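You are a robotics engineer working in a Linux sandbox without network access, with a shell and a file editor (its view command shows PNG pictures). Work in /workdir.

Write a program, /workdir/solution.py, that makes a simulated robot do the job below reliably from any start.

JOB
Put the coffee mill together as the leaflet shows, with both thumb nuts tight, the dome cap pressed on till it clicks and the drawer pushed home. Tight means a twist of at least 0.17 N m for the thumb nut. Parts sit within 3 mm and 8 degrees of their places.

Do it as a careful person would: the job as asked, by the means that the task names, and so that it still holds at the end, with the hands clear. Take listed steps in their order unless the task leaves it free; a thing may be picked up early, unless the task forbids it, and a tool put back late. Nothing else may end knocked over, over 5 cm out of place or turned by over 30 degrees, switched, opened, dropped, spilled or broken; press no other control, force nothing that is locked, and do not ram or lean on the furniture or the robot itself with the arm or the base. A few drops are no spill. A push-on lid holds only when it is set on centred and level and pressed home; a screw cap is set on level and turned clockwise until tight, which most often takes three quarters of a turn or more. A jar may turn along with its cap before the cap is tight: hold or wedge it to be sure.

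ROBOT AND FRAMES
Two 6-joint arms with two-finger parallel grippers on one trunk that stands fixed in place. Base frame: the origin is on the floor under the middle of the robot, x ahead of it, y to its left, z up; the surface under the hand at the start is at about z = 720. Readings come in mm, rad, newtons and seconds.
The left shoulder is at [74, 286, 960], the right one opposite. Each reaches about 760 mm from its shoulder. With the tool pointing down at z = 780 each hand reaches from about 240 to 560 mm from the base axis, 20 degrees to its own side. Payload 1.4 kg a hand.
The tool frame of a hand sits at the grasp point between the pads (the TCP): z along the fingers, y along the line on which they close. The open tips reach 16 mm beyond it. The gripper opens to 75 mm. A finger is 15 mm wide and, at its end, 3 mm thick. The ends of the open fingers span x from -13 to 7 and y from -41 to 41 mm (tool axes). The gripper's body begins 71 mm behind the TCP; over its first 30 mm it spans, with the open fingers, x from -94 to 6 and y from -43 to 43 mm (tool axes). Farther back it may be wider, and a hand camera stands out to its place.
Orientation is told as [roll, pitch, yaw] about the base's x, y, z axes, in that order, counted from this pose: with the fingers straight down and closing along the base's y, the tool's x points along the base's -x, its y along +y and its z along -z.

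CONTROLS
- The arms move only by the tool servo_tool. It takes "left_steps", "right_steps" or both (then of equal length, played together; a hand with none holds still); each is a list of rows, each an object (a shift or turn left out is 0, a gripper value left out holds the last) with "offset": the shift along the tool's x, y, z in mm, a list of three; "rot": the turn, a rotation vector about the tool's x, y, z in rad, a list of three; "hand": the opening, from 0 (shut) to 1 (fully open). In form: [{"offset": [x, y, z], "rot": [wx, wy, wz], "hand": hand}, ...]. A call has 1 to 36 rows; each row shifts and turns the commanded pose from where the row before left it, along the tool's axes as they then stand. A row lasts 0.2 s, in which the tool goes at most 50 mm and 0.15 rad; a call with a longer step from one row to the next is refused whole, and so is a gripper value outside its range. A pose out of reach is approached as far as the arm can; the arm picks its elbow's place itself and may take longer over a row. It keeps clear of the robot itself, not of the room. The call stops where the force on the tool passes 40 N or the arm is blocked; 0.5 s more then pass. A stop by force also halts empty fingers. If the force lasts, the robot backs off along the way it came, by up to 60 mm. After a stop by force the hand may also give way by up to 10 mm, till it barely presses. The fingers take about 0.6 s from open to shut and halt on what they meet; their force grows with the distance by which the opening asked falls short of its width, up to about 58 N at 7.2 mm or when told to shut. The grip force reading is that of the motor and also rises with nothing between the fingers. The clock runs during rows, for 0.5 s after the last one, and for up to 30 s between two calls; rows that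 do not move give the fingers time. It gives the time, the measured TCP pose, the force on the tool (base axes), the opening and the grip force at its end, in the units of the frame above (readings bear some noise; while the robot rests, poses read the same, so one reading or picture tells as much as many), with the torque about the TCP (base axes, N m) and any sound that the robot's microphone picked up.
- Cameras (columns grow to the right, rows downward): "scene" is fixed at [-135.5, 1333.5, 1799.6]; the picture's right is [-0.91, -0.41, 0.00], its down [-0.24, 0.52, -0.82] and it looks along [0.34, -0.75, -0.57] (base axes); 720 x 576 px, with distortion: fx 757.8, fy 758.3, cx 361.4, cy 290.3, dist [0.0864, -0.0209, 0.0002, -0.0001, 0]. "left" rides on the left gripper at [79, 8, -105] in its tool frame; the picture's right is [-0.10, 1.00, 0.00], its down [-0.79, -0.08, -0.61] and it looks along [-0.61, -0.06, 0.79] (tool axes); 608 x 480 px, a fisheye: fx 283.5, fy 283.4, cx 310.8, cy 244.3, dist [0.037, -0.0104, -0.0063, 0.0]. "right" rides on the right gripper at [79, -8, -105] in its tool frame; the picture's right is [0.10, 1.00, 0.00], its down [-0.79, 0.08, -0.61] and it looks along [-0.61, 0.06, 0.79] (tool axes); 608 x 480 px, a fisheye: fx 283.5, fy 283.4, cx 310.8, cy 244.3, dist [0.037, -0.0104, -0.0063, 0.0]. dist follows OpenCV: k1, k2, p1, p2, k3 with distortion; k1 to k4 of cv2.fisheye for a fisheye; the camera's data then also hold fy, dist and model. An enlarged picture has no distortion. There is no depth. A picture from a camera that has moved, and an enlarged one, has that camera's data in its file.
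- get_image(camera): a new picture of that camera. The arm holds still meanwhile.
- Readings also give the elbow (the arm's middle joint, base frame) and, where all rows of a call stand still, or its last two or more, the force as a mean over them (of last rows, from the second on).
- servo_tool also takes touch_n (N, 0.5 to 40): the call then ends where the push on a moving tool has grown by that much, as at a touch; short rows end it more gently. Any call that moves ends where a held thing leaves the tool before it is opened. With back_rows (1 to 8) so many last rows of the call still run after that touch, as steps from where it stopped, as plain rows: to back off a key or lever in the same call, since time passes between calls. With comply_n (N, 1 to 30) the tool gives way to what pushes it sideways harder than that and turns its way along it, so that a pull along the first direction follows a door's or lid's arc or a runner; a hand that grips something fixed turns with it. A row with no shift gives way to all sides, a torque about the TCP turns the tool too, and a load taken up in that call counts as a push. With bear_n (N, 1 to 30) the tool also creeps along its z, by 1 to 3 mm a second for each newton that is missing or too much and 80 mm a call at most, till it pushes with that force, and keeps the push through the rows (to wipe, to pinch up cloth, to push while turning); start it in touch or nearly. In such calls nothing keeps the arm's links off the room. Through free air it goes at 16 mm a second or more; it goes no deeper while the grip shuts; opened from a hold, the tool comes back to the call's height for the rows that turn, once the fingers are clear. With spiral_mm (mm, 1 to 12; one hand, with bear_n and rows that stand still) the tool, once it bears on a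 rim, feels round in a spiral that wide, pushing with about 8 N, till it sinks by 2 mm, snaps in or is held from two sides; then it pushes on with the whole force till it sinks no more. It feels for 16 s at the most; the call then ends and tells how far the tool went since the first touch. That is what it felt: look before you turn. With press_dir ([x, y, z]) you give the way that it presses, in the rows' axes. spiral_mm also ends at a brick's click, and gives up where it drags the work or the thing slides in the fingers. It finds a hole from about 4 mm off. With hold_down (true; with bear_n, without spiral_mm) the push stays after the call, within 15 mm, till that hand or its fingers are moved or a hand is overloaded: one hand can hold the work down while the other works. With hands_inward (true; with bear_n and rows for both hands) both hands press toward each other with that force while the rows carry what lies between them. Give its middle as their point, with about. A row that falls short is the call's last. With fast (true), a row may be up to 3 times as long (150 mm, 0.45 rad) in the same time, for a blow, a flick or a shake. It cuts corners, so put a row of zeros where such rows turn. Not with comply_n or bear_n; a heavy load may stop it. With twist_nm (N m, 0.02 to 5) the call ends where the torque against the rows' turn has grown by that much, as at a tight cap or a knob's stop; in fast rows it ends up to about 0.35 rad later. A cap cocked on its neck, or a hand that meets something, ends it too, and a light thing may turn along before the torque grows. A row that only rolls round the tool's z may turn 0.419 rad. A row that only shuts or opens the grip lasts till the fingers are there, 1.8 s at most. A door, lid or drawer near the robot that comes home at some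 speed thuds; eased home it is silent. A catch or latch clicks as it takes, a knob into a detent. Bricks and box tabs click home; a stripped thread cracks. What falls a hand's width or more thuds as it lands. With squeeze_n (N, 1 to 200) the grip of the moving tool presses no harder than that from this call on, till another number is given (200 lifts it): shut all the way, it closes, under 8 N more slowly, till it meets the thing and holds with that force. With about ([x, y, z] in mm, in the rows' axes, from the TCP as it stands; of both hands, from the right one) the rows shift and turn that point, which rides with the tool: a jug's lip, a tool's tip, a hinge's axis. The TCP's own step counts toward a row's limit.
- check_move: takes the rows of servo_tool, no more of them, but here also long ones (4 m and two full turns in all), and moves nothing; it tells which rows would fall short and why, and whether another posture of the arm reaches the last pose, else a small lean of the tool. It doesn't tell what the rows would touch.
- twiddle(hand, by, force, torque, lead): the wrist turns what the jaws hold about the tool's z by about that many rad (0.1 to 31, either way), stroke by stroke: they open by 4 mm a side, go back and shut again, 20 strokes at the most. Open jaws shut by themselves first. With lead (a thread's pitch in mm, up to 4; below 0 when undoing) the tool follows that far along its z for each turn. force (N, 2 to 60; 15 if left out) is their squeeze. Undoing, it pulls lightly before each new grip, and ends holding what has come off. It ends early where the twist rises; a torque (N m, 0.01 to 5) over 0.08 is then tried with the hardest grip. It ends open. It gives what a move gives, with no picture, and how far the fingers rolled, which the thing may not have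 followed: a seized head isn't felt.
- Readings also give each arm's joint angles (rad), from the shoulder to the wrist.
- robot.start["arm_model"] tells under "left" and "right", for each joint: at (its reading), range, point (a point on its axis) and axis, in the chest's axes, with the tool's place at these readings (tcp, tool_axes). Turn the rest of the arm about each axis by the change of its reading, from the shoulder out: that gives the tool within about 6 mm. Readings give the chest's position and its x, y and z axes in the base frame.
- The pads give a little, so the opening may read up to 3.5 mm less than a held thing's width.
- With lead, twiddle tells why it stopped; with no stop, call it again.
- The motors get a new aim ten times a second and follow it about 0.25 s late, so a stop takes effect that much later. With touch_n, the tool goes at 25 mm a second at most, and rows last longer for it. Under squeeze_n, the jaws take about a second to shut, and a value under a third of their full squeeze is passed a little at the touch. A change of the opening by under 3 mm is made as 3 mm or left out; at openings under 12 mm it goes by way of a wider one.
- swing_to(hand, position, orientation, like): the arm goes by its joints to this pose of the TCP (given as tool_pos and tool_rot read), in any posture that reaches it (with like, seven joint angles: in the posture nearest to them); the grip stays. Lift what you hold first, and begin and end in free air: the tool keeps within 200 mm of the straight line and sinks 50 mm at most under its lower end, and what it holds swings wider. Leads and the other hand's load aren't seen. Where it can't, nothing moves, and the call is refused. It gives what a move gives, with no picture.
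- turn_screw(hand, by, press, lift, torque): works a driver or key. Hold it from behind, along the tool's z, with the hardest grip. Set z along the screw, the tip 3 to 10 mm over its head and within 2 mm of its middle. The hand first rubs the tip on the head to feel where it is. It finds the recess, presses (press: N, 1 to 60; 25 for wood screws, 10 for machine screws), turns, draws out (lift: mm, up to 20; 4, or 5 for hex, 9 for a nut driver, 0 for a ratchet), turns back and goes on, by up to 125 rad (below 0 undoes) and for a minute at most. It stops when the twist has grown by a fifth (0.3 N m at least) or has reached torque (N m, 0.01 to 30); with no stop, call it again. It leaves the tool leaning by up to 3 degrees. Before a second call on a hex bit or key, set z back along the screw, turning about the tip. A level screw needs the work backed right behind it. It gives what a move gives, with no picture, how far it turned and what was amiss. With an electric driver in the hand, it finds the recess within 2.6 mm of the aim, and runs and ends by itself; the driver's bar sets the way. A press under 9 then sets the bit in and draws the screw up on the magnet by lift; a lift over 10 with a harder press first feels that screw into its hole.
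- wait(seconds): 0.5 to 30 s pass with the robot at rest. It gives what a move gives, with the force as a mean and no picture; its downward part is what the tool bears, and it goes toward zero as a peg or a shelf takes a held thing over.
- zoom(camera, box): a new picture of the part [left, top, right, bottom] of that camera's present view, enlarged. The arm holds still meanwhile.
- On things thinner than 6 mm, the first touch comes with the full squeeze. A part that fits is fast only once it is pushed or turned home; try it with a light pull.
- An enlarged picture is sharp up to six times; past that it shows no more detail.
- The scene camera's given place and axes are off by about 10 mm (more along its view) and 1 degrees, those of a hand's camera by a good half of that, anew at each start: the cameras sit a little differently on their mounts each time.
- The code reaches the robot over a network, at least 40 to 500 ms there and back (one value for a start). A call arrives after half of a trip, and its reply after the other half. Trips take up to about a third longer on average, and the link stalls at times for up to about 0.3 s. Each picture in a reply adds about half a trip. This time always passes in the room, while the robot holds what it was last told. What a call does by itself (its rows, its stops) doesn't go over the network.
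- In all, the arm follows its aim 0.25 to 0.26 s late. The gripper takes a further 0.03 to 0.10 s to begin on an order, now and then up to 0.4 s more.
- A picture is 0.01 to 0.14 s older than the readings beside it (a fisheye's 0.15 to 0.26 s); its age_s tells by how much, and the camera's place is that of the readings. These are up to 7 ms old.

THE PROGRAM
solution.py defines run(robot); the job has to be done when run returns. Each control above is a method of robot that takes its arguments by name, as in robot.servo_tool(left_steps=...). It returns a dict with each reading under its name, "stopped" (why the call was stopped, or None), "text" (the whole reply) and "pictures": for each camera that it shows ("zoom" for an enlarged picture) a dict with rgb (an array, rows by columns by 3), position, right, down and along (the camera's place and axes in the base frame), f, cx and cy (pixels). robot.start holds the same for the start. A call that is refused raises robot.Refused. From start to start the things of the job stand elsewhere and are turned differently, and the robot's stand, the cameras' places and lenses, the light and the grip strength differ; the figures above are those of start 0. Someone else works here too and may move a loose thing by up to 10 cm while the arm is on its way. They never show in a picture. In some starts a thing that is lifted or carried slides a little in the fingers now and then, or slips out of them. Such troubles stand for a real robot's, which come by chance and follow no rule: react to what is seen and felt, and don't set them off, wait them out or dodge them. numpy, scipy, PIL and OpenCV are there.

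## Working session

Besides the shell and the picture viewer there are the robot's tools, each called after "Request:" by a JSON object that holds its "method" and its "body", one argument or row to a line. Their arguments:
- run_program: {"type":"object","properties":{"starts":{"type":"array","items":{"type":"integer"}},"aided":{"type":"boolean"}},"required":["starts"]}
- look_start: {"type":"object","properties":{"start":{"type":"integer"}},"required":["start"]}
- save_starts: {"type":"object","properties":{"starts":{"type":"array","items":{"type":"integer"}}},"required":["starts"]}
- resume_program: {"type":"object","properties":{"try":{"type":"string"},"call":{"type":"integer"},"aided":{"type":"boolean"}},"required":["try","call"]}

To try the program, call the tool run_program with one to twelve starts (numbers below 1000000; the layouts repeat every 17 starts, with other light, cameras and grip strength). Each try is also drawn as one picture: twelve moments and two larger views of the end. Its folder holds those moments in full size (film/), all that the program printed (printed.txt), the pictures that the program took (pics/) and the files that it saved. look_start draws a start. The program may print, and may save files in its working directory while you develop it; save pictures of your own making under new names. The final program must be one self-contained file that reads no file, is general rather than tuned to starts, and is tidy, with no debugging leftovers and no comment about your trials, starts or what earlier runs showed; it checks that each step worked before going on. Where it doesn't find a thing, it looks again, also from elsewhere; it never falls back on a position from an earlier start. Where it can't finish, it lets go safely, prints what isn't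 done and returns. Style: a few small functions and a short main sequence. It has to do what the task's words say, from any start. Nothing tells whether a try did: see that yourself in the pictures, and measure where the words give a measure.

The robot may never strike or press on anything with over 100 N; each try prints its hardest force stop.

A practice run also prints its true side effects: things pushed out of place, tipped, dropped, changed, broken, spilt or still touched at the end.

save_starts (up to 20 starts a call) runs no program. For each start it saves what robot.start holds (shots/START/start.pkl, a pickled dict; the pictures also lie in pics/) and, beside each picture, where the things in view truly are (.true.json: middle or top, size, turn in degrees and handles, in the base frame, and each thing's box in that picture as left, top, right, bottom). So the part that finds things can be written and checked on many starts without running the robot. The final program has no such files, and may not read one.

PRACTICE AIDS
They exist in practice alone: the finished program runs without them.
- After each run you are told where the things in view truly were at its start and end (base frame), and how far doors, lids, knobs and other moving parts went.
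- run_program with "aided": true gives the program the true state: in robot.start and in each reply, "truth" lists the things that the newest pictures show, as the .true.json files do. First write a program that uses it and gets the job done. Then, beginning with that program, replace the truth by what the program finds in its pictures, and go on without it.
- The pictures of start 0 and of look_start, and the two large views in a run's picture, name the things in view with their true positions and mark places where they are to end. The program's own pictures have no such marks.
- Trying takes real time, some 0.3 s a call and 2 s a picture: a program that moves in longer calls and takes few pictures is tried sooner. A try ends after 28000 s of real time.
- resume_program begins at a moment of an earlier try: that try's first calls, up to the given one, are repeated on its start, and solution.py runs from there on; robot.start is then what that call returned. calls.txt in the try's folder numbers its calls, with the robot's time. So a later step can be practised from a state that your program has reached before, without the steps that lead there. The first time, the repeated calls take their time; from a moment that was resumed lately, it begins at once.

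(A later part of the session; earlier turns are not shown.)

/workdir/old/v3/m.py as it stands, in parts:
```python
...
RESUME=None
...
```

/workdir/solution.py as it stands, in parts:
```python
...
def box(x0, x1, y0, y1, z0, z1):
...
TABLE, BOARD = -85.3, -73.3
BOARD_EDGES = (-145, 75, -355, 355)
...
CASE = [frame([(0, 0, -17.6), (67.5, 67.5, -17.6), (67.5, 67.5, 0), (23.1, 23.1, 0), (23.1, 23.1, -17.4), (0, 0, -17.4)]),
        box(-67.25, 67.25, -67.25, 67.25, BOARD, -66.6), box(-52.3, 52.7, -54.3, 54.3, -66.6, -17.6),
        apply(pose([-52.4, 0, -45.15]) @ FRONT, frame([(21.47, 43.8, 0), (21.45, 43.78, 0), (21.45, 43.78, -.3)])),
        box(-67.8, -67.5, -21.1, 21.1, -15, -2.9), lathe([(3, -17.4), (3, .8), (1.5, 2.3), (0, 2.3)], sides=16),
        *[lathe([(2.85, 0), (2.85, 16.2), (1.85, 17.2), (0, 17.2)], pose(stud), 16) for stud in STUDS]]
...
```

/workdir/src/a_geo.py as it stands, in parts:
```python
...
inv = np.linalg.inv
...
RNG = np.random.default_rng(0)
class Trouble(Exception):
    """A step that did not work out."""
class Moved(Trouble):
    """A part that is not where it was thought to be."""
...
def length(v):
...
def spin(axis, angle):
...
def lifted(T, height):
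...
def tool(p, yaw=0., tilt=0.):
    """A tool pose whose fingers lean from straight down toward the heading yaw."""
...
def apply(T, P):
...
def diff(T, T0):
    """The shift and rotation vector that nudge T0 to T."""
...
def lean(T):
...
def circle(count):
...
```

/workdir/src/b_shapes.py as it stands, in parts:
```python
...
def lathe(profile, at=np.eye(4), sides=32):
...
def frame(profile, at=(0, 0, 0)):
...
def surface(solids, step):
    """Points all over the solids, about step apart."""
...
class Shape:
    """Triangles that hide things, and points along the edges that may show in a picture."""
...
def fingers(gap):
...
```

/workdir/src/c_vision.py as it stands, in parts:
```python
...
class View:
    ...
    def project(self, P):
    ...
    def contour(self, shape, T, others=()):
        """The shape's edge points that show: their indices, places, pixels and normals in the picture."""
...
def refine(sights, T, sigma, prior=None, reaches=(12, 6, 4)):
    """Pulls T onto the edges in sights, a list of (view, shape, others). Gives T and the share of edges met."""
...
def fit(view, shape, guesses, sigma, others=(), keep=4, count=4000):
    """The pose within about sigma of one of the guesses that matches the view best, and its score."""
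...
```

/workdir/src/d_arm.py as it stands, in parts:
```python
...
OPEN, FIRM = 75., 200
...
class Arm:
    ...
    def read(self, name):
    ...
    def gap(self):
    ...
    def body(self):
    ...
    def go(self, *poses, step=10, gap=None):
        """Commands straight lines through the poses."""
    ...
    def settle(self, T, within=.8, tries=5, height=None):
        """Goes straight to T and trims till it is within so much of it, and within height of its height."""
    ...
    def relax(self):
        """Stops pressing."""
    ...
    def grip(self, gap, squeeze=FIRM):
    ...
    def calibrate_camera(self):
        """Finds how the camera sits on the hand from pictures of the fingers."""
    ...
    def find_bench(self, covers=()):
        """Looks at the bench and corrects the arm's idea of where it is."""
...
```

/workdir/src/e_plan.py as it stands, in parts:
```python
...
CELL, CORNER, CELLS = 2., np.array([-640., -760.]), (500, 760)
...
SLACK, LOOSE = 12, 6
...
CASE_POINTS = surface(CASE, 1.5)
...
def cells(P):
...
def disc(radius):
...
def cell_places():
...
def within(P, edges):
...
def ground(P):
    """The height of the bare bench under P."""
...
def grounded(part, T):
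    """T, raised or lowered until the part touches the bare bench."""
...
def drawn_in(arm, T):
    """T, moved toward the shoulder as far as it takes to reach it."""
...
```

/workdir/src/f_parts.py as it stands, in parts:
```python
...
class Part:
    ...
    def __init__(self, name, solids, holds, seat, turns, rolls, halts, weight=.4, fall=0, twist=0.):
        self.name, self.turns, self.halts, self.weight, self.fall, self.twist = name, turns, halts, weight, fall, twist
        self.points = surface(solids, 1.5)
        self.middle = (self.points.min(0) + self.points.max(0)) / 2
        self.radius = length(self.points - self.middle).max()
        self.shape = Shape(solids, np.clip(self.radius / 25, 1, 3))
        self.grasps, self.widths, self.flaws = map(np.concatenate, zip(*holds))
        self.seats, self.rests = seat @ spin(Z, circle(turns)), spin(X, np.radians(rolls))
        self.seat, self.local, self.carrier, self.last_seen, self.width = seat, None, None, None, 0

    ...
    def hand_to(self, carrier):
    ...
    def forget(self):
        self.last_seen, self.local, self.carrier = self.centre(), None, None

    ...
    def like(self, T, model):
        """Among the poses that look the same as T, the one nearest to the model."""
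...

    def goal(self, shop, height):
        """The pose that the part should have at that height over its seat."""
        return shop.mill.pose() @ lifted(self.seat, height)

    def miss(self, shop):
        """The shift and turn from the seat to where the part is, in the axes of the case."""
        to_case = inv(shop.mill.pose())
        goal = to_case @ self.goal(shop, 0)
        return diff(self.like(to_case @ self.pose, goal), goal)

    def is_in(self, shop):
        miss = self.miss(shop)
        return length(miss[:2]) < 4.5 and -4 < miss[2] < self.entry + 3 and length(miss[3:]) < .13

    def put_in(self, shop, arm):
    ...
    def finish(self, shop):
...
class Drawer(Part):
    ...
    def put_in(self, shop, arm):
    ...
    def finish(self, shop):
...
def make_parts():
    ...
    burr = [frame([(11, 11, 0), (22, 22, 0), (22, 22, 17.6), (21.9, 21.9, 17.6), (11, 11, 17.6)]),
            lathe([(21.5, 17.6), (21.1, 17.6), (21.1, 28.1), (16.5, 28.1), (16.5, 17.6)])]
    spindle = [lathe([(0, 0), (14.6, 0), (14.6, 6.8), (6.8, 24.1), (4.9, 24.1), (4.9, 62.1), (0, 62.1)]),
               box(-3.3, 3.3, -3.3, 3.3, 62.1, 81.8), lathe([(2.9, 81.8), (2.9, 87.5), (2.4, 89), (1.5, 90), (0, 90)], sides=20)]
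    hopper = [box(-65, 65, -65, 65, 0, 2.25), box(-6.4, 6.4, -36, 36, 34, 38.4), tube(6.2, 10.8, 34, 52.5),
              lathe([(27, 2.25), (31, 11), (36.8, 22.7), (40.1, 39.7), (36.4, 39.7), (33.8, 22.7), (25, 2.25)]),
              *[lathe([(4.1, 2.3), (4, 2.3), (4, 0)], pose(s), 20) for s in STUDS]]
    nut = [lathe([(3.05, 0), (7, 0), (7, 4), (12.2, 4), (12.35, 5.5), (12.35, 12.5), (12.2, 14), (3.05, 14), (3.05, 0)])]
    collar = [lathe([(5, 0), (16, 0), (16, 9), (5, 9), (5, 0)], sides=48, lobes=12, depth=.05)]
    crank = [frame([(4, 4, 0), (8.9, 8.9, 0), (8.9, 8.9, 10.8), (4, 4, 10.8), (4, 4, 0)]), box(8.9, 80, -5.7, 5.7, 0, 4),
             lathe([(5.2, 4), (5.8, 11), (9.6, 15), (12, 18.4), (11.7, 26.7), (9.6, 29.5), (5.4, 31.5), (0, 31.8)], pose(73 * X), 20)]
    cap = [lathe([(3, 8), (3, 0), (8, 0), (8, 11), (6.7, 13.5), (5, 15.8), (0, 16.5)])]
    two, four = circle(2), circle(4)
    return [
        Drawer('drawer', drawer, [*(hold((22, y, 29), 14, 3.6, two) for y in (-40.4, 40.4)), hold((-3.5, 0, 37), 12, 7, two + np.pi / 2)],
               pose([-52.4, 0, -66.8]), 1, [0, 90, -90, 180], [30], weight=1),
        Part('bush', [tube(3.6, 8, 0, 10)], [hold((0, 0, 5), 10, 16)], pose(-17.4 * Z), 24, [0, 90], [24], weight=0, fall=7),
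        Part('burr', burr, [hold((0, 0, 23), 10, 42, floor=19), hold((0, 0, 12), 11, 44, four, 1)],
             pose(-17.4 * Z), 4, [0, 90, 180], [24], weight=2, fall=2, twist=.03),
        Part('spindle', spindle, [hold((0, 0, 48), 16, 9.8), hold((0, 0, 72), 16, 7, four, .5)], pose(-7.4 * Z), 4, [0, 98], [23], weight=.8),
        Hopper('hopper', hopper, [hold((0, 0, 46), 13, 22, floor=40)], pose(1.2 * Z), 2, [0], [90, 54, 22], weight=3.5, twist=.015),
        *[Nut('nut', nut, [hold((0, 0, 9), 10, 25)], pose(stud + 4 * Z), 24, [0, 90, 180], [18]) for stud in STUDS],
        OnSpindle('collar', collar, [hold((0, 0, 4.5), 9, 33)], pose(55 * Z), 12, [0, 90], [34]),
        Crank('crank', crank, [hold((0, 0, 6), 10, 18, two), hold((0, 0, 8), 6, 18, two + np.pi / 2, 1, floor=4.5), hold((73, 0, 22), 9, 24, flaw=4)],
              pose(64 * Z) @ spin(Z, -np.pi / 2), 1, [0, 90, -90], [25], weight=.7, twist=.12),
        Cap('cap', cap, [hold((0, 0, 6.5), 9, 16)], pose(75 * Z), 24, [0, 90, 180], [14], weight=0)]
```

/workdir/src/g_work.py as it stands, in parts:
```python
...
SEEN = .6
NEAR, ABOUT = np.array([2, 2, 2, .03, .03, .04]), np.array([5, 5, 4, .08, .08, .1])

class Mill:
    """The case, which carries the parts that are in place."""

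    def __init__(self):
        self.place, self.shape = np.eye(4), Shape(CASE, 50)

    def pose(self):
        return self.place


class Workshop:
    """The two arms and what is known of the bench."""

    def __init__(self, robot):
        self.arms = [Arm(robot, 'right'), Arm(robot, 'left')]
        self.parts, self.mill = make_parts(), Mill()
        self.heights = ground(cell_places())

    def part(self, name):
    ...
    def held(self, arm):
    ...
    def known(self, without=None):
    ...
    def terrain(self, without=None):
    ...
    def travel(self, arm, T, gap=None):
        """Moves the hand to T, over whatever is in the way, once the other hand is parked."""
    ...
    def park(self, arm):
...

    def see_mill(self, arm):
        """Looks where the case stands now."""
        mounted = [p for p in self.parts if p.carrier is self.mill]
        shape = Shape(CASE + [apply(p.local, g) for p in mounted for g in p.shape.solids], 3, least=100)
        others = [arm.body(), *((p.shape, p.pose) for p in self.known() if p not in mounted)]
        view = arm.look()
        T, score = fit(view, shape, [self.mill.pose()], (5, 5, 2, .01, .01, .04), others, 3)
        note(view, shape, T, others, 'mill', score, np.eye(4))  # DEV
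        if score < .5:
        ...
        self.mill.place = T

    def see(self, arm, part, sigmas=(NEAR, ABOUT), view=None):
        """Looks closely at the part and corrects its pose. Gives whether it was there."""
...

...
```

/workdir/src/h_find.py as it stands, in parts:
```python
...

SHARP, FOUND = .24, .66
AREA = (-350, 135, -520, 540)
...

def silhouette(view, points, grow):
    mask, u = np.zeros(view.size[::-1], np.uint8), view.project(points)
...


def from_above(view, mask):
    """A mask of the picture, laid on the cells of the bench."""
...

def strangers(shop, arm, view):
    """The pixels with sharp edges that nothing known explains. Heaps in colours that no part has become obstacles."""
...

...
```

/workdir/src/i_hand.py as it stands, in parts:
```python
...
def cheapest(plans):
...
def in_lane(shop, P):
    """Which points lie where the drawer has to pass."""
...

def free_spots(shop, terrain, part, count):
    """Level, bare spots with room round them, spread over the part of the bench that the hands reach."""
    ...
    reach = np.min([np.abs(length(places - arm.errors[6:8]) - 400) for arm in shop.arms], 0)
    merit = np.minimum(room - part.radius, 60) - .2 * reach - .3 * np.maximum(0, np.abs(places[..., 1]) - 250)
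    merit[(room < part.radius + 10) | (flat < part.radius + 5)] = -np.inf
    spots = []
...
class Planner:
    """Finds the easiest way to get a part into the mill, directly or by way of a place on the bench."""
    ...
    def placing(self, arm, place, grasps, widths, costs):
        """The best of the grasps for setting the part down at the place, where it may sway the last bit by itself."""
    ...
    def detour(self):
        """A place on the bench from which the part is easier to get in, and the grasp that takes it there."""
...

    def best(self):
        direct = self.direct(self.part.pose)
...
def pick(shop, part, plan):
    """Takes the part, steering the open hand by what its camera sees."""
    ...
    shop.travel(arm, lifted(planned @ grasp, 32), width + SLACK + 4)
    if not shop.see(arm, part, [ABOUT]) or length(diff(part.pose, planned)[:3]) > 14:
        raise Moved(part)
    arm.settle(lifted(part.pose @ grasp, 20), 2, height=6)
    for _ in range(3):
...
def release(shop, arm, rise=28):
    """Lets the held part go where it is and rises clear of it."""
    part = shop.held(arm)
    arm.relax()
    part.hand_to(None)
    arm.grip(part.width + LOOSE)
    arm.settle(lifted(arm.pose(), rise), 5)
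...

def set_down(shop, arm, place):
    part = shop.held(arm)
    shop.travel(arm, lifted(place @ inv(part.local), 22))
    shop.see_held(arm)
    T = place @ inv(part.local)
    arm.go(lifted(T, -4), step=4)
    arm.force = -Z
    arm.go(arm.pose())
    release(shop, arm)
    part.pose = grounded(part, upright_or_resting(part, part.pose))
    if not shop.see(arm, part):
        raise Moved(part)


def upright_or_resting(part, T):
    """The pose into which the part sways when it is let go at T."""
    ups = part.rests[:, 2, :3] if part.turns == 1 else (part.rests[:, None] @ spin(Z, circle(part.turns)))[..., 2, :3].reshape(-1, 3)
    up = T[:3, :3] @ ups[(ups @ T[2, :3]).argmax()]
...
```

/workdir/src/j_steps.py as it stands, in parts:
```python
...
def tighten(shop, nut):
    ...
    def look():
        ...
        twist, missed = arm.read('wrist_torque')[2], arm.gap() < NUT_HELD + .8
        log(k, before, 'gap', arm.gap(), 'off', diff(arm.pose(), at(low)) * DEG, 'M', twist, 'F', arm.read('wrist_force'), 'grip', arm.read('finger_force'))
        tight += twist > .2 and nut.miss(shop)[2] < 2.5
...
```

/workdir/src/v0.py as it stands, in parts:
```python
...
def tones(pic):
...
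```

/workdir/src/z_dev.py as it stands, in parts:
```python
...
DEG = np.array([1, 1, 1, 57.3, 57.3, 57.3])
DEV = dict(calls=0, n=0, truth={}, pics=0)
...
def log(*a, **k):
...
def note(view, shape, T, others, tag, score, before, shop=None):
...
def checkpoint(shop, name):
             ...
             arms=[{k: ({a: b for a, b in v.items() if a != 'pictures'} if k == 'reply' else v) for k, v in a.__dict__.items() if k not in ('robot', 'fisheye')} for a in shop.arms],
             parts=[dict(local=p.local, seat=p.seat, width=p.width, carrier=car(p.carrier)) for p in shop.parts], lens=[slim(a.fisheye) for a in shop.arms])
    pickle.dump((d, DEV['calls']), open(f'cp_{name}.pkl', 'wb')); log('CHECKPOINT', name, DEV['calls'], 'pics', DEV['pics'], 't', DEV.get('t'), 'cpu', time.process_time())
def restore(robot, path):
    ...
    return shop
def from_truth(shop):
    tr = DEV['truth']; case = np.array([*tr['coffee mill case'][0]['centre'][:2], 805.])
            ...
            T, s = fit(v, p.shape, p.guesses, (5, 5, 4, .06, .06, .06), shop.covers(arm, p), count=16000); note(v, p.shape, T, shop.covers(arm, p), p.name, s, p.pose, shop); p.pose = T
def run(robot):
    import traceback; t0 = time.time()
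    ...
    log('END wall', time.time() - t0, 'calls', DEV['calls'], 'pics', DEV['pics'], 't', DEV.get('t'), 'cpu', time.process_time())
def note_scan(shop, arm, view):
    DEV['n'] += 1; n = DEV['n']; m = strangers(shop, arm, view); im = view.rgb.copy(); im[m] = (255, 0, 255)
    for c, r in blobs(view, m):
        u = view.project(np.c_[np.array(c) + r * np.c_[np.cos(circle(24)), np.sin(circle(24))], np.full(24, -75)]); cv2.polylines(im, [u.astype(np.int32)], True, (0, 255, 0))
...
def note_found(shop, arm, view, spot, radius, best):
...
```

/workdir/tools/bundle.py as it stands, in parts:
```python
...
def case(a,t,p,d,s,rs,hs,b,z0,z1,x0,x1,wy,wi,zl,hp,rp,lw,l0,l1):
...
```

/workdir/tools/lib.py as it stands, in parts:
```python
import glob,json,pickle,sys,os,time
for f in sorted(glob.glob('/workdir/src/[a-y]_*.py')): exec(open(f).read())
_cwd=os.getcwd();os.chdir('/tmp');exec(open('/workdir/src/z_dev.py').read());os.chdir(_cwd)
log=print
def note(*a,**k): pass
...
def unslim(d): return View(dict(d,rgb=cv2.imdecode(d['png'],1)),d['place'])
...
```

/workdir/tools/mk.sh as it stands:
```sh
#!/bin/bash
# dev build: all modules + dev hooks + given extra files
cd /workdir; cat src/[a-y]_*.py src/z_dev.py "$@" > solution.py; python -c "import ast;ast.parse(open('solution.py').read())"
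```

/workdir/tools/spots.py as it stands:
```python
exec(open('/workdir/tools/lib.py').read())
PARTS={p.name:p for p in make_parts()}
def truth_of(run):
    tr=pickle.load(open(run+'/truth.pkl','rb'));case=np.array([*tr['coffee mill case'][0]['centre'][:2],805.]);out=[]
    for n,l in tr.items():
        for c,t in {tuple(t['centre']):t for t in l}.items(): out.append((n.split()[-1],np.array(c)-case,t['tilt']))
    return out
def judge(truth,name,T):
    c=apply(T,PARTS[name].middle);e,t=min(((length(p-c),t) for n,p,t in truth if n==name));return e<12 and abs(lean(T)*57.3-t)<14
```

View /workdir/v/a.png

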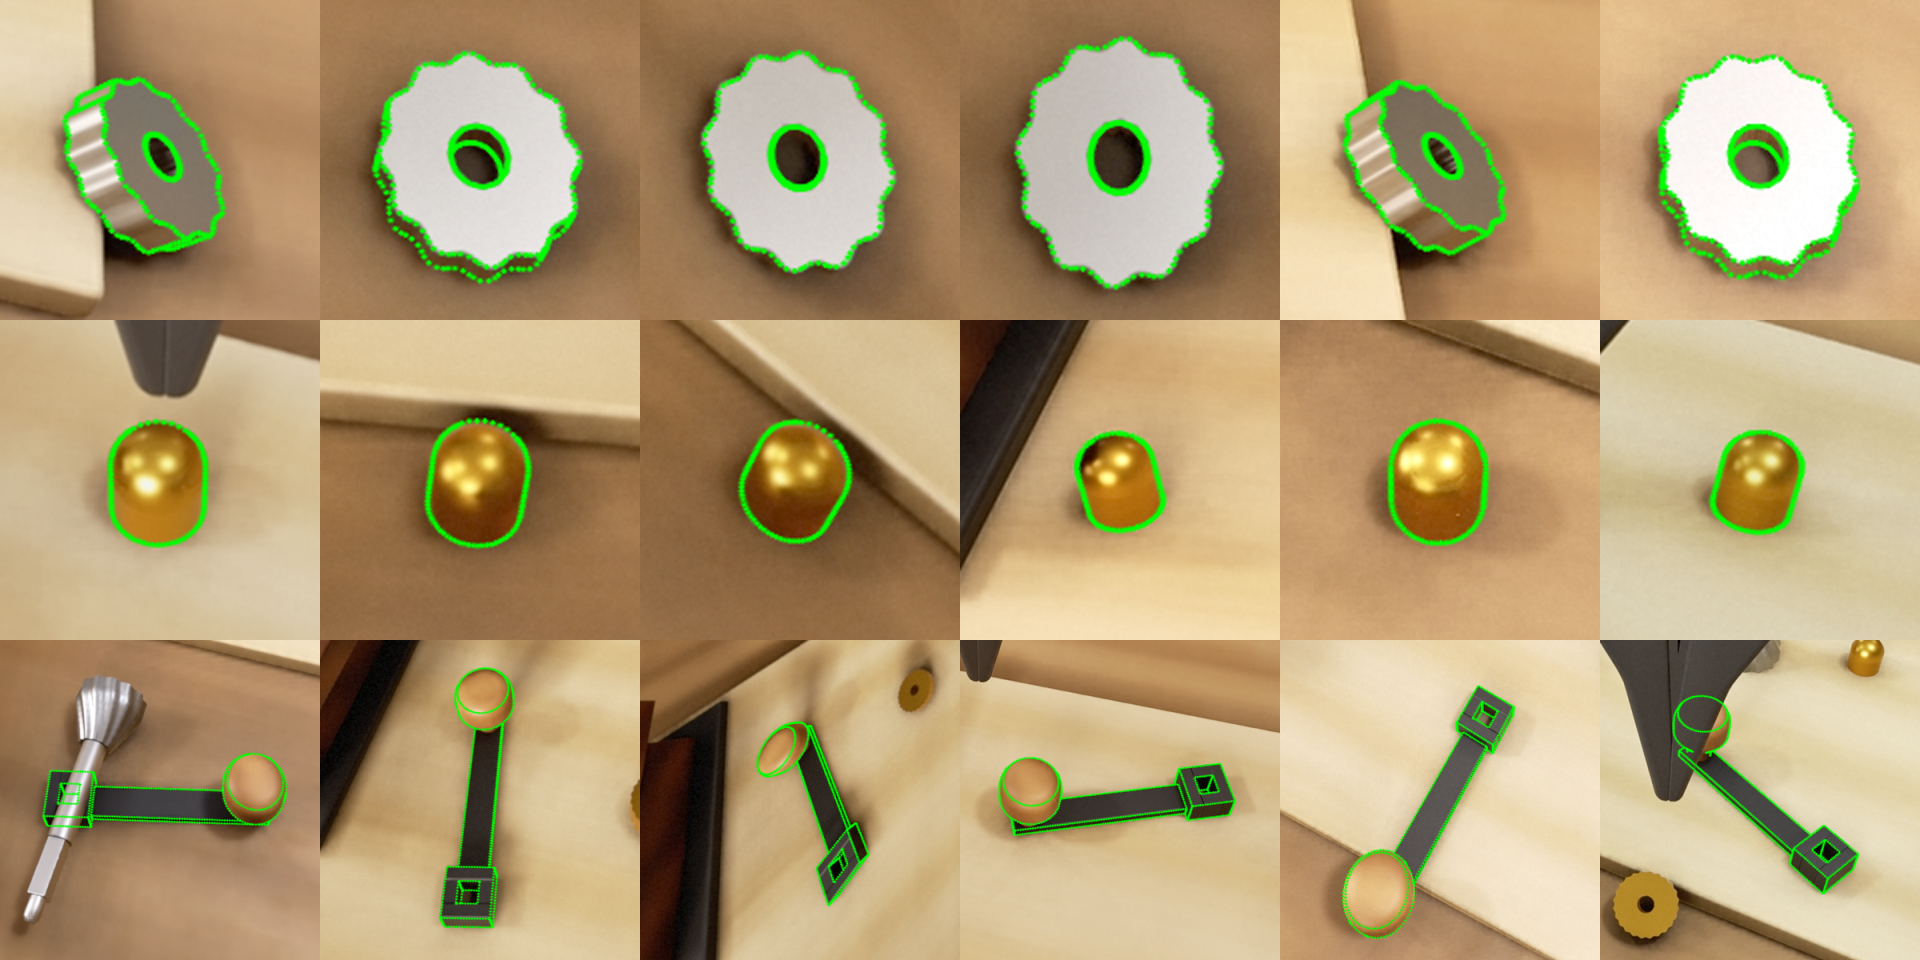

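```bash
cd /workdir; cat > tools/ed.py <<'E'
def sub(f,a,b,n=1):
    f=f if '/' in f else '/workdir/src/'+f+'.py'
    s=open(f).read(); assert a in s,(f,a); open(f,'w').write(s.replace(a,b,n))
def between_(f,a,b,new):
    """replace from the start of a up to (not including) b"""
    f=f if '/' in f else '/workdir/src/'+f+'.py'
    s=open(f).read(); i=s.index(a); j=len(s) if b is None else s.index(b,i+1); open(f,'w').write(s[:i]+new+s[j:])
E
python - <<'E'
exec(open('/workdir/tools/ed.py').read())
between_('f_parts',"    collar = [lathe","    two, four",'''    lobes = 16 - .74 * np.cos(12 * circle(72))
    collar = [lathe([(4.7, 0), (lobes, 0), (lobes, 9.1), (4.7, 9.1), (4.7, 0)], sides=72)]
    knob = [(5.1, 3.7), (5.6, 10), (8.8, 14), (11.4, 17.6), (12, 22), (11.8, 26), (10.4, 29.1), (7.6, 31), (4, 31.8), (0, 32)]
    crank = [frame([(3.9, 3.9, 0), (8.9, 8.9, 0), (8.9, 8.9, 10.9), (3.9, 3.9, 10.9), (3.9, 3.9, 0)]),
             box(8.9, 79.7, -5.8, 5.8, .1, 3.8), lathe(knob, pose(73 * X), 24)]
    cap = [lathe([(3, 8), (3, 0), (8, 0), *((8 * np.cos(a), 11.5 + 6 * np.sin(a)) for a in circle(24)[:7])])]
''')
sub('f_parts',"1, [0, 90, -90], [25]","1, [0, 80, -80], [25]")
sub('f_parts','''        return diff(self.like(to_case @ self.pose, goal), goal)
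''','''        return diff(self.like(to_case @ self.pose, goal), goal) * [1, 1, 1, 1, 1, self.turns < 12]
''')
sub('f_parts','''    def goal(self, shop, height):
        """The pose that''','''    def way_out(self):
        """The shift, in the axes of the case, that takes the part clear of its seat."""
        return (self.halts[0] + 12) * Z

    def goal(self, shop, height):
        """The pose that''')
sub('f_parts','''    def is_in(self, shop):
        miss = self.miss(shop)
        return -80''','''    def way_out(self):
        return -60 * X

    def is_in(self, shop):
        miss = self.miss(shop)
        return -80''')
between_('g_work',"class Mill:","class Workshop",'''class Mill:
    """The case, which carries the parts that are in place."""

    def __init__(self):
        self.place, self.shape, self.lost = np.eye(4), Shape(CASE, 50), False

    def pose(self):
        return self.place


''')
between_('g_work',"    def see_mill","    def see(self",'''    def see_mill(self, arm, wide=False):
        """Looks where the case stands now: near where it stood, or all round."""
        mounted = [p for p in self.parts if p.carrier is self.mill]
        shape = Shape(CASE + [apply(p.local, g) for p in mounted for g in p.shape.solids], 3, least=100)
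        others = [arm.body(), *((p.shape, p.pose) for p in self.known() if p not in mounted)]
        view = arm.look()
        T, score = fit(view, shape, [self.mill.pose()], (5, 5, 2, .01, .01, .04), others, 3)
        if wide and score < .7:
            guesses = [self.mill.pose() @ pose([x, y, 0]) @ spin(Z, yaw) for x in (-80, 0, 80) for y in (-80, 0, 80) for yaw in (-.4, 0, .4)]
            T, score = max((T, score), fit(view, shape, guesses, (30, 30, 2, .01, .01, .15), others, 8, 150000), key=lambda r: r[1])
        note(view, shape, T, others, 'mill', score, np.eye(4))  # DEV
        self.mill.lost = score < .55
        if self.mill.lost:
            raise Trouble('the case is not where it was')
        self.mill.place = T

''')
between_('h_find',"SHARP, FOUND","def silhouette",'''SHARP, FOUND, SMALL = .24, .68, 20
AREA = (-350, 112, -520, 540)
LOOKOUTS = np.array([(-190, -230), (-20, -170), (-70, 230), (-170, 10), (-30, -320), (-80, 400)])
BOARD_SHAPE = Shape([box(*BOARD_EDGES, TABLE, BOARD)], 2)
HAND_SKIN = surface([*fingers(0), box(-101, 11, -60, 60, -110, -66)], 2.5)


''')
between_('h_find',"def strangers",None,'''def sharp_edges(shop, arm, view):
    """The pixels on sharp edges other than those of hand, board and case. Blue and green heaps become obstacles."""
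    hand = silhouette(view, apply(arm.pose(), HAND_SKIN), 12)
    board, _ = refine([(view, BOARD_SHAPE, shop.covers(arm))], np.eye(4), NEAR / 2 + [2, 2, 0, 0, 0, 0])
    bench = silhouette(view, apply(board, BOARD_SHAPE.points), 3) | silhouette(view, apply(shop.mill.pose(), CASE_POINTS), 6)
    rim = length(np.moveaxis(np.indices(hand.shape), 0, -1) - view.centre[::-1]) > view.focus
    heap = cv2.morphologyEx((view.tones[..., 1:].max(2) - view.tones[..., 0] > .6).astype(np.uint8), cv2.MORPH_OPEN, disc(4))
    mound = np.minimum(60, CELL * cv2.distanceTransform(from_above(view, heap & ~hand), cv2.DIST_L2, 3))
    shop.heights = np.maximum(shop.heights, ground(cell_places()) + mound)
    slope = length(np.dstack([cv2.Sobel(view.tones, cv2.CV_32F, k, 1 - k) / 4 for k in (0, 1)]))
    return (slope > SHARP) & ~(hand | bench | rim | (cv2.dilate(heap, disc(9)) > 0))


def blobs(view, mask):
    """The centre and the radius of each patch of the mask that lies on the bench."""
    places = cell_places()
    count, labels = cv2.connectedComponents(cv2.morphologyEx(from_above(view, mask) * within(places, AREA), cv2.MORPH_CLOSE, disc(5)))
    patches = [places[labels == k].astype(np.float32) for k in range(1, count)]
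    return [np.hstack(cv2.minEnclosingCircle(patch)) for patch in patches if len(patch) > 8]


def resting_poses(part, rest, spot, eye):
    """The poses of the part, lying flat or leaning on the board's edge, in which its middle is seen in line with spot."""
    sides = np.abs(spot[[0, 0, 1, 1]] - BOARD_EDGES)
    axis, steepest = [-Y, Y, X, -X][sides.argmin()], min(.55, 13 / part.radius) * (sides.min() < part.radius + 10)
    turns = part.turns if abs(rest[2, 2]) > .9 else 1
    poses = []
    for slope in np.linspace(0, steepest, 1 + int(steepest / .2 + .5)):
        for yaw in np.arange(0, 2 * np.pi / turns, min(.53, 21 / part.radius, .27 if turns == 12 else 1)):
            T = pose(spot) @ spin(axis, slope) @ spin(Z, yaw) @ rest @ pose(-part.middle)
            height = apply(grounded(part, T), part.middle)[2] - spot[2]
            poses.append(grounded(part, pose((eye - spot) * height / (eye - spot)[2]) @ T))
    return poses


def match(view, part, guesses, sigma, covers):
    """How much of the view the part explains round the guesses, by its edges and its colour, and its pose."""
    T, score = fit(view, part.shape, guesses, sigma, covers, 4, 1200 * len(guesses) + 3000)
    i, P, _, _ = view.contour(part.shape, T, covers)
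    if part.radius < SMALL and len(i):
        u = view.project(.75 * P + .25 * apply(T, part.middle)).astype(int)
        warmth = np.median(view.tones[u[:, 1], u[:, 0]] @ [1, 0, -1]) - 1.1
        score -= .08 + .25 * np.clip(.2 + (warmth if part.name == 'collar' else -warmth), 0, 1)
    score -= .025 * (1 - T[2, 2])
    log(f'|{part.name} {lean(T) * 57.3:.0f} {score:.2f}', end='')  # DEV
    return (score > FOUND) * (score - .5) * np.sqrt(part.shape.weights[i].sum() * part.shape.step), T


def recognise(shop, arm, view, spot, radius, parts):
    """For each kind among the parts, and each way it may lie, how well it explains a patch: (evidence, part, pose)."""
    results = []
    for part in {p.name: p for p in parts}.values():
        spread = 3 + .25 * radius + .4 * max(0, part.radius - radius)
        covers = [cover for cover in shop.covers(arm, part) if length(cover[1][:3, 3] - spot) > 12 or radius > 0]
        for rest in part.rests:
            evidence, T = match(view, part, resting_poses(part, rest, spot, view.place[:3, 3]), (spread, spread, 2.5, .1, .1, .13), covers)
            results.append((evidence, part, T))
    return sorted(results, key=lambda result: -result[0])


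def overlook(shop, centre, swivel, height, tilt):
    """Brings the nearer hand to where its camera overlooks the bench round centre."""
    arm = min(shop.arms, key=lambda a: length(centre - a.errors[6:8]))
    yaw = np.arctan2(*(centre - arm.errors[6:8])[::-1]) + swivel
    shop.travel(arm, drawn_in(arm, tool([*centre, height], yaw, tilt) @ pose(50 * X)), 0)
    return arm


def scan(shop, centre, swivel):
    """Looks down on the bench round centre and identifies the things that are new there, the largest first."""
    arm = overlook(shop, centre, swivel, 130, .1)
    view, tried = arm.look(), []
    sharp = sharp_edges(shop, arm, view)
    note_scan(shop, arm, view, sharp)  # DEV
    for _ in range(15):
        for part in shop.known():
            sharp &= ~silhouette(view, apply(part.pose, part.points), 6)
        new = [blob for blob in blobs(view, sharp) if length(blob[:2] - centre) < 240 and all(length(blob - old) > 6 for old in tried)]
        if not new:
            return
        *place, radius = max(new, key=lambda blob: blob[2])
        tried.append([*place, radius])
        spot = np.r_[place, ground(np.array(place)) + 5]
        parts = sorted((p for p in shop.parts if p.carrier is None and p.radius < 2 * radius + 40), key=lambda p: -p.evidence)
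        close = arm.look(spot, radius + 40)
        better = [result for result in recognise(shop, arm, close, spot, radius, parts) if result[0] > result[1].evidence]
        note_found(shop, arm, close, spot, radius, better[0] if better else (0, None, None))  # DEV
        if better:
            evidence, part, T = better[0]
            part.evidence, part.pose = evidence, T


def search_mill(shop, part, swivel):
    """Looks where the case stands, and for the part in its seat or on top of the mill."""
    arm = overlook(shop, shop.mill.pose()[:2, 3], swivel, 150, .3)
    arm.grip(OPEN)
    shop.see_mill(arm, wide=True)
    if part.local is None:
        view, covers, top = arm.look(shop.mill.pose()[:3, 3], 110), shop.covers(arm), shop.terrain().heights
        seated = pose(np.outer(np.linspace(0, 1.2, 8), shop.mill.pose()[:3, :3] @ part.way_out())) @ part.goal(shop, 0)
        spots = apply(shop.mill.pose(), np.array([(x, y, 0) for x in range(-50, 51, 25) for y in range(-50, 51, 25)]))
        lying = [pose(spot) @ spin(Z, RNG.uniform(0, 7)) @ rest @ pose(-part.middle) for spot in spots for rest in [*part.rests, *part.rests[1:]]]
        lying = [lifted(T, np.percentile(top[cells(apply(T, part.points))] - apply(T, part.points)[:, 2], 80)) for T in lying]
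        evidence, T = max(match(view, part, seated, ABOUT, covers), match(view, part, lying, (12, 12, 5, .2, .2, .4), covers), key=lambda r: r[0])
        if evidence > 0:
            part.evidence, part.pose = evidence, T


def find(shop, part):
    """Looks for the part where it was last seen and then all over the bench, from new places each time round."""
    for spread in (0, 1, 1):
        near = [] if part.last_seen is None else [part.last_seen[:2]]
        if near and length(near[0] - shop.mill.pose()[:2, 3]) < 130 or spread:
            search_mill(shop, part, spread * RNG.uniform(-.6, .6))
        for centre in [*near, *sorted(LOOKOUTS, key=lambda c: length(c - near[0]) if near else 0)]:
            if part.local is not None:
                return
            scan(shop, centre + spread * RNG.uniform(-50, 50, 2), spread * RNG.uniform(-.7, .7))


def see_to_pick(shop, arm, part):
    """Looks closely at a part before it is taken. Small parts are alike from afar, so it may prove to be another."""
    view, spot = arm.look(part.centre(), part.radius + 15), part.centre()
    if part.radius < SMALL and spot[2] < BOARD + 20:
        rivals = sorted((p for p in shop.parts if p.carrier is None and p.radius < SMALL), key=lambda p: p is part or -p.evidence)
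        evidence, other, T = recognise(shop, arm, view, spot, 0, rivals)[0]
        log()  # DEV
        if evidence > 0 and (other is not part or abs(lean(T) - lean(part.pose)) > .6):
            part.forget()
            other.evidence, other.pose = np.inf, T
            raise Trouble(f'what was taken for the {part.name} is a {other.name}, or lies otherwise')
    if not shop.see(arm, part, [ABOUT], view):
        raise Moved(part)
''')
sub('f_parts',"self.seat, self.local, self.carrier, self.last_seen, self.width = seat, None, None, None, 0","self.seat, self.local, self.carrier, self.last_seen = seat, None, None, None\n        self.evidence = self.width = 0")
sub('f_parts',"self.last_seen, self.local, self.carrier = self.centre(), None, None","self.last_seen, self.local, self.carrier, self.evidence = self.centre(), None, None, 0")
sub('i_hand','''    if not shop.see(arm, part, [ABOUT]) or length(diff(part.pose, planned)[:3]) > 14:
        raise Moved(part)
''','''    see_to_pick(shop, arm, part)
    if length(diff(part.pose, planned)[:3]) > 14 or length(diff(part.pose, planned)[3:]) > .3:
        raise Trouble(f'the {part.name} lies otherwise than it seemed')
''')
sub('i_hand',"- .3 * np.maximum(0, np.abs(places[..., 1]) - 250)","- .3 * np.maximum(0, np.abs(places[..., 1]) - 250)\n    merit -= .5 * np.maximum(0, -200 - places[..., 0])")
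sub('i_hand','''    def best(self):''','''    def lay_down(self, arm):
        """The best place for the part as it lies in the hand, upright if that can be."""
        grasp, width = inv(self.part.local)[None], np.array([self.part.width])
        return cheapest(self.placing(arm, place, grasp, width, 10 * lean(place[None])) for place in self.places(self.part.rests))

    def best(self):''')
between_('i_hand',"def set_down","def upright_or",'''def set_down(shop, arm, place):
    """Lowers the held part over the place till it rests, and lets it go."""
    part = shop.held(arm)
    shop.travel(arm, lifted(place @ inv(part.local), 18))
    T, heights = lifted(place @ inv(part.local), 18), [np.inf, np.inf]
    while len(heights) < 20 and heights[-2] - arm.pose()[2, 3] > 3:
        heights.append(arm.pose()[2, 3])
        T = lifted(T, -6)
        arm.go(T, step=3)
    log('   set down', np.array(heights[2:]), diff(part.pose, place) * DEG)  # DEV
    release(shop, arm)
    part.pose = grounded(part, upright_or_resting(part, part.pose))
    if not shop.see(arm, part):
        raise Moved(part)


''')
sub('z_dev',"def note_scan(shop, arm, view):","def note_scan(shop, arm, view, m):")
sub('z_dev',"m = strangers(shop, arm, view); ","")
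sub('z_dev',"for c, r in blobs(view, m):","for *c, r in blobs(view, m):")
sub('z_dev',"dict(local=p.local, seat=p.seat,","dict(local=p.local, seat=p.seat, evidence=p.evidence, last_seen=p.last_seen,")
between_('z_dev',"def from_truth","def run(",'')
between_('z_dev',"def run(","def note_scan",'''_run, _make, RESUME = run, prepare, None
def print(*a): log('PRINT', *a); builtins.print(*a)
def prepare(shop):
    if RESUME: shop.__dict__.update(restore(shop.arms[0].robot, RESUME).__dict__)
    else: _make(shop)
def run(robot):
    import traceback; t0 = time.time()
    try: (main if 'main' in globals() else _run)(robot)
    except Exception: log(traceback.format_exc()[-900:]); print('CRASH', traceback.format_exc().strip().split('\\n')[-1])
    pickle.dump(DEV['truth'], open('truth.pkl', 'wb'))
    log('END wall', time.time() - t0, 'calls', DEV['calls'], 'pics', DEV['pics'], 't', DEV.get('t'), 'cpu', time.process_time())
''')
E
cat > src/k_job.py <<'E'


# ---------------------------------------------------------------- the job

SIGHTS = [((-200, 200, 190), -.3, .2), ((-150, 130, 120), -1., 0.), ((-170, 20, 100), .3, .1),
          ((-60, 200, 130), -1.2, .3), ((-30, 20, 70), -.5, .7)]
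TRIES = 9


def calibrate(shop, arm):
    """Learns how the camera sits on the hand and, from several views of the bench, how the arm errs."""
    camera_known = False
    for k, (place, yaw, tilt) in enumerate(3 * SIGHTS):
        place = np.multiply(place, [1, arm.sign, 1]) + (k >= len(SIGHTS)) * RNG.uniform([-40, -40, 0], 40)
        shop.travel(arm, drawn_in(arm, tool(place, yaw * arm.sign, tilt)))
        camera_known = camera_known or arm.calibrate_camera()
        if camera_known and arm.find_bench() and len(arm.sightings) == len(SIGHTS):
            log(arm.side, k, arm.lens[:3, 3], arm.errors[:6] * 57, arm.errors[6:9], arm.errors[9:] * 57)  # DEV
            return
    raise Trouble('the case is nowhere to be seen')


def prepare(shop):
    for arm in shop.arms:
        calibrate(shop, arm)
    checkpoint(shop, 'cal')  # DEV
    for k, centre in enumerate(LOOKOUTS):
        if k < 3 or len(shop.known()) < len(shop.parts):
            scan(shop, centre, 0)
    checkpoint(shop, 'found')  # DEV


def empty_hand(shop, arm):
    """Sets down what the hand still holds, or notes that it is gone."""
    part = shop.held(arm)
    arm.relax()
    if part is not None and arm.gap() < 1.5:
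        part.forget()
    elif part is not None:
        arm.force = part.weight * Z
        if length(part.miss(shop)[:3]) < 115:
            arm.settle(pose(shop.mill.pose()[:3, :3] @ part.way_out()) @ arm.pose(), 6)
        slid = [lifted(arm.pose() @ spin(Y, a) @ part.local, -d) for d in np.arange(0, part.radius, 10) for a in (0, -.3, .3, -.6, .6)]
        T, score = fit(arm.look(part.centre(), 2 * part.radius), part.shape, slid, ABOUT, shop.covers(arm, part), 6, 800 * len(slid))
        log('   slid', score, diff(T, part.pose) * DEG)  # DEV
        part.pose = T if score > SEEN else lifted(part.pose, -part.radius / 2)
        plan = Planner(shop, part).lay_down(arm)
        set_down(shop, arm, plan.place if np.isfinite(plan.cost) else grounded(part, part.pose))
    elif arm.gap() > 1.5 and arm.read('finger_force') > 5:
        arm.grip(arm.gap() + SLACK)


def move(shop, part, plan):
    """Carries the part into the mill, or to the place on the bench that the plan names."""
    if not np.isfinite(plan.cost):
        raise Moved(part)
    G = part.grasps[plan.grasp]  # DEV
    log('PLAN', part.name, plan.arm.side, 'cost', plan.cost, 'G', G[:3, 3], 'tilt', 180 - lean(G) * 57.3, 'w', part.widths[plan.grasp], 'place', None if plan.place is None else plan.place[:3, 3])  # DEV
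    pick(shop, part, plan)
    if plan.place is not None:
        return set_down(shop, plan.arm, plan.place)
    part.seat = plan.seat
    checkpoint(shop, f'{part.name}_held')  # DEV
    part.put_in(shop, plan.arm)
    release(shop, plan.arm, 45 if isinstance(part, Drawer) else 28)
    shop.see_mill(plan.arm)
    if not shop.see(plan.arm, part):
        raise Moved(part)
    log('  miss', part.miss(shop) * DEG)  # DEV
    checkpoint(shop, f'{part.name}_in')  # DEV


def advance(shop, part):
    """Takes the next step that the part needs. Gives whether it is done."""
    for arm in shop.arms:
        empty_hand(shop, arm)
    if shop.mill.lost:
        search_mill(shop, part, RNG.uniform(-.6, .6))
    if part.local is None:
        find(shop, part)
    elif part.is_in(shop):
        part.finish(shop)
        return True
    elif blockers := in_the_way(shop, part):
        move(shop, blockers[0], Planner(shop, blockers[0]).detour())
    else:
        move(shop, part, Planner(shop, part).best())
    return False


def mount(shop, part):
    for _ in range(TRIES):
        try:
            if advance(shop, part):
                part.hand_to(shop.mill)
                checkpoint(shop, f'{shop.parts.index(part)}{part.name}')  # DEV
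                return True
        except Trouble as trouble:
            print(f'Trying again: {trouble}.')
            if isinstance(trouble, Moved):
                trouble.part.forget()
    return False


def run(robot):
    shop = Workshop(robot)
    prepare(shop)
    for part in shop.parts:
        if part.carrier is not shop.mill and not mount(shop, part):
            break
    for arm in shop.arms:
        empty_hand(shop, arm)
        shop.park(arm)
    missing = [part.name for part in shop.parts if part.carrier is not shop.mill]
    print(f'Not done: {", ".join(missing)}.' if missing else 'The coffee mill is put together.')
E
python - <<'E'
exec(open('/workdir/tools/ed.py').read())
sub('i_hand','''def free_spots''','''def in_the_way(shop, part):
    """The loose parts that have to be put aside before this one can go in."""
    others = [(p, apply(p.pose, p.points)) for p in shop.known(part) if p.carrier is None]
    return [p for p, P in others if isinstance(part, Drawer) and (in_lane(shop, P) & (P[:, 2] > BOARD + 2)).any()]


def free_spots''')
sub('k_job','''    part = shop.held(arm)
    arm.relax()
    if part is not None and arm.gap() < 1.5:''','''    part = shop.held(arm)
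    if arm.force.any() or arm.applied[:3].any():
        arm.relax()
    if part is not None and arm.gap() < 1.5:''')
E
echo "" > /tmp/m.py; tools/mk.sh /tmp/m.py
cat > /tmp/a.py <<'E'
exec(open('/workdir/tools/spots.py').read())
import io,contextlib
shop=restore(None,'runs/027_start0/cp_cal.pkl');arm=shop.arms[0]
for f in ['3/s018','3/s008','3/s016','3/s025','10/s008','10/s005','10/s013','10/s017','10/s022','8/s019','0/s013','15/s005','11/s005']:
    try: d=pickle.load(open(f'runs/027_start{f}_spot.pkl','rb'))
    except: continue
    arm.body=lambda:(Shape(fingers(0),50),d['hand']);t=time.time();v=unslim(d['view'])
    with contextlib.redirect_stdout(io.StringIO()): r=recognise(shop,arm,v,d['spot'],d['radius'],[p for p in shop.parts if p.radius<2*d['radius']+40])
    tr=truth_of('runs/027_start'+f.split('/')[0]);print(f,int(d['radius']),[(round(float(e),1),p.name,int(lean(T)*57.3),bool(judge(tr,p.name,T))) for e,p,T in r[:3] if e>0],round(time.time()-t,1))
E
OMP_NUM_THREADS=1 python /tmp/a.py
```

```text
Traceback (most recent call last):
  File "/tmp/a.py", line 8, in <module>
    with contextlib.redirect_stdout(io.StringIO()): r=recognise(shop,arm,v,d['spot'],d['radius'],[p for p in shop.parts if p.radius<2*d['radius']+40])
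                                                      ~~~~~~~~~^^^^^^^^^^^^^^^^^^^^^^^^^^^^^^^^^^^^^^^^^^^^^^^^^^^^^^^^^^^^^^^^^^^^^^^^^^^^^^^^^^^^^^^
  File "<string>", line 80, in recognise
  File "<string>", line 69, in match
TypeError: print() got an unexpected keyword argument 'end'
```

```bash
cd /workdir; sed -i 's/^log=print$/log=print=builtins.print/' tools/lib.py; OMP_NUM_THREADS=1 python /tmp/a.py
```

```text
3/s018 51 [(8.3, 'crank', 77, True), (5.9, 'drawer', 85, False), (4.2, 'nut', 9, True)] 3.2
3/s008 12 [] 1.4
3/s016 10 [(3.0, 'cap', 1, True), (2.6, 'cap', 179, False), (2.1, 'bush', 0, False)] 1.7
3/s025 81 [(12.8, 'drawer', 7, True), (7.2, 'drawer', 176, False)] 2.9
10/s008 13 [(2.9, 'cap', 175, False), (2.8, 'bush', 2, True), (2.3, 'cap', 8, False)] 1.4
10/s005 61 [(4.0, 'crank', 60, False), (2.5, 'nut', 3, False)] 2.1
10/s013 20 [(7.1, 'spindle', 0, True)] 2.5
10/s017 24 [(7.2, 'spindle', 0, True)] 2.6
10/s022 56 [] 2.9
8/s019 63 [(8.8, 'drawer', 7, True), (5.0, 'drawer', 171, False), (2.3, 'cap', 26, False)] 3.3
0/s013 11 [] 2.4
15/s005 8 [(7.1, 'crank', 0, True), (4.3, 'crank', 60, False), (4.2, 'crank', 60, False)] 2.4
11/s005 16 [(7.0, 'spindle', 0, True)] 2.4
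```

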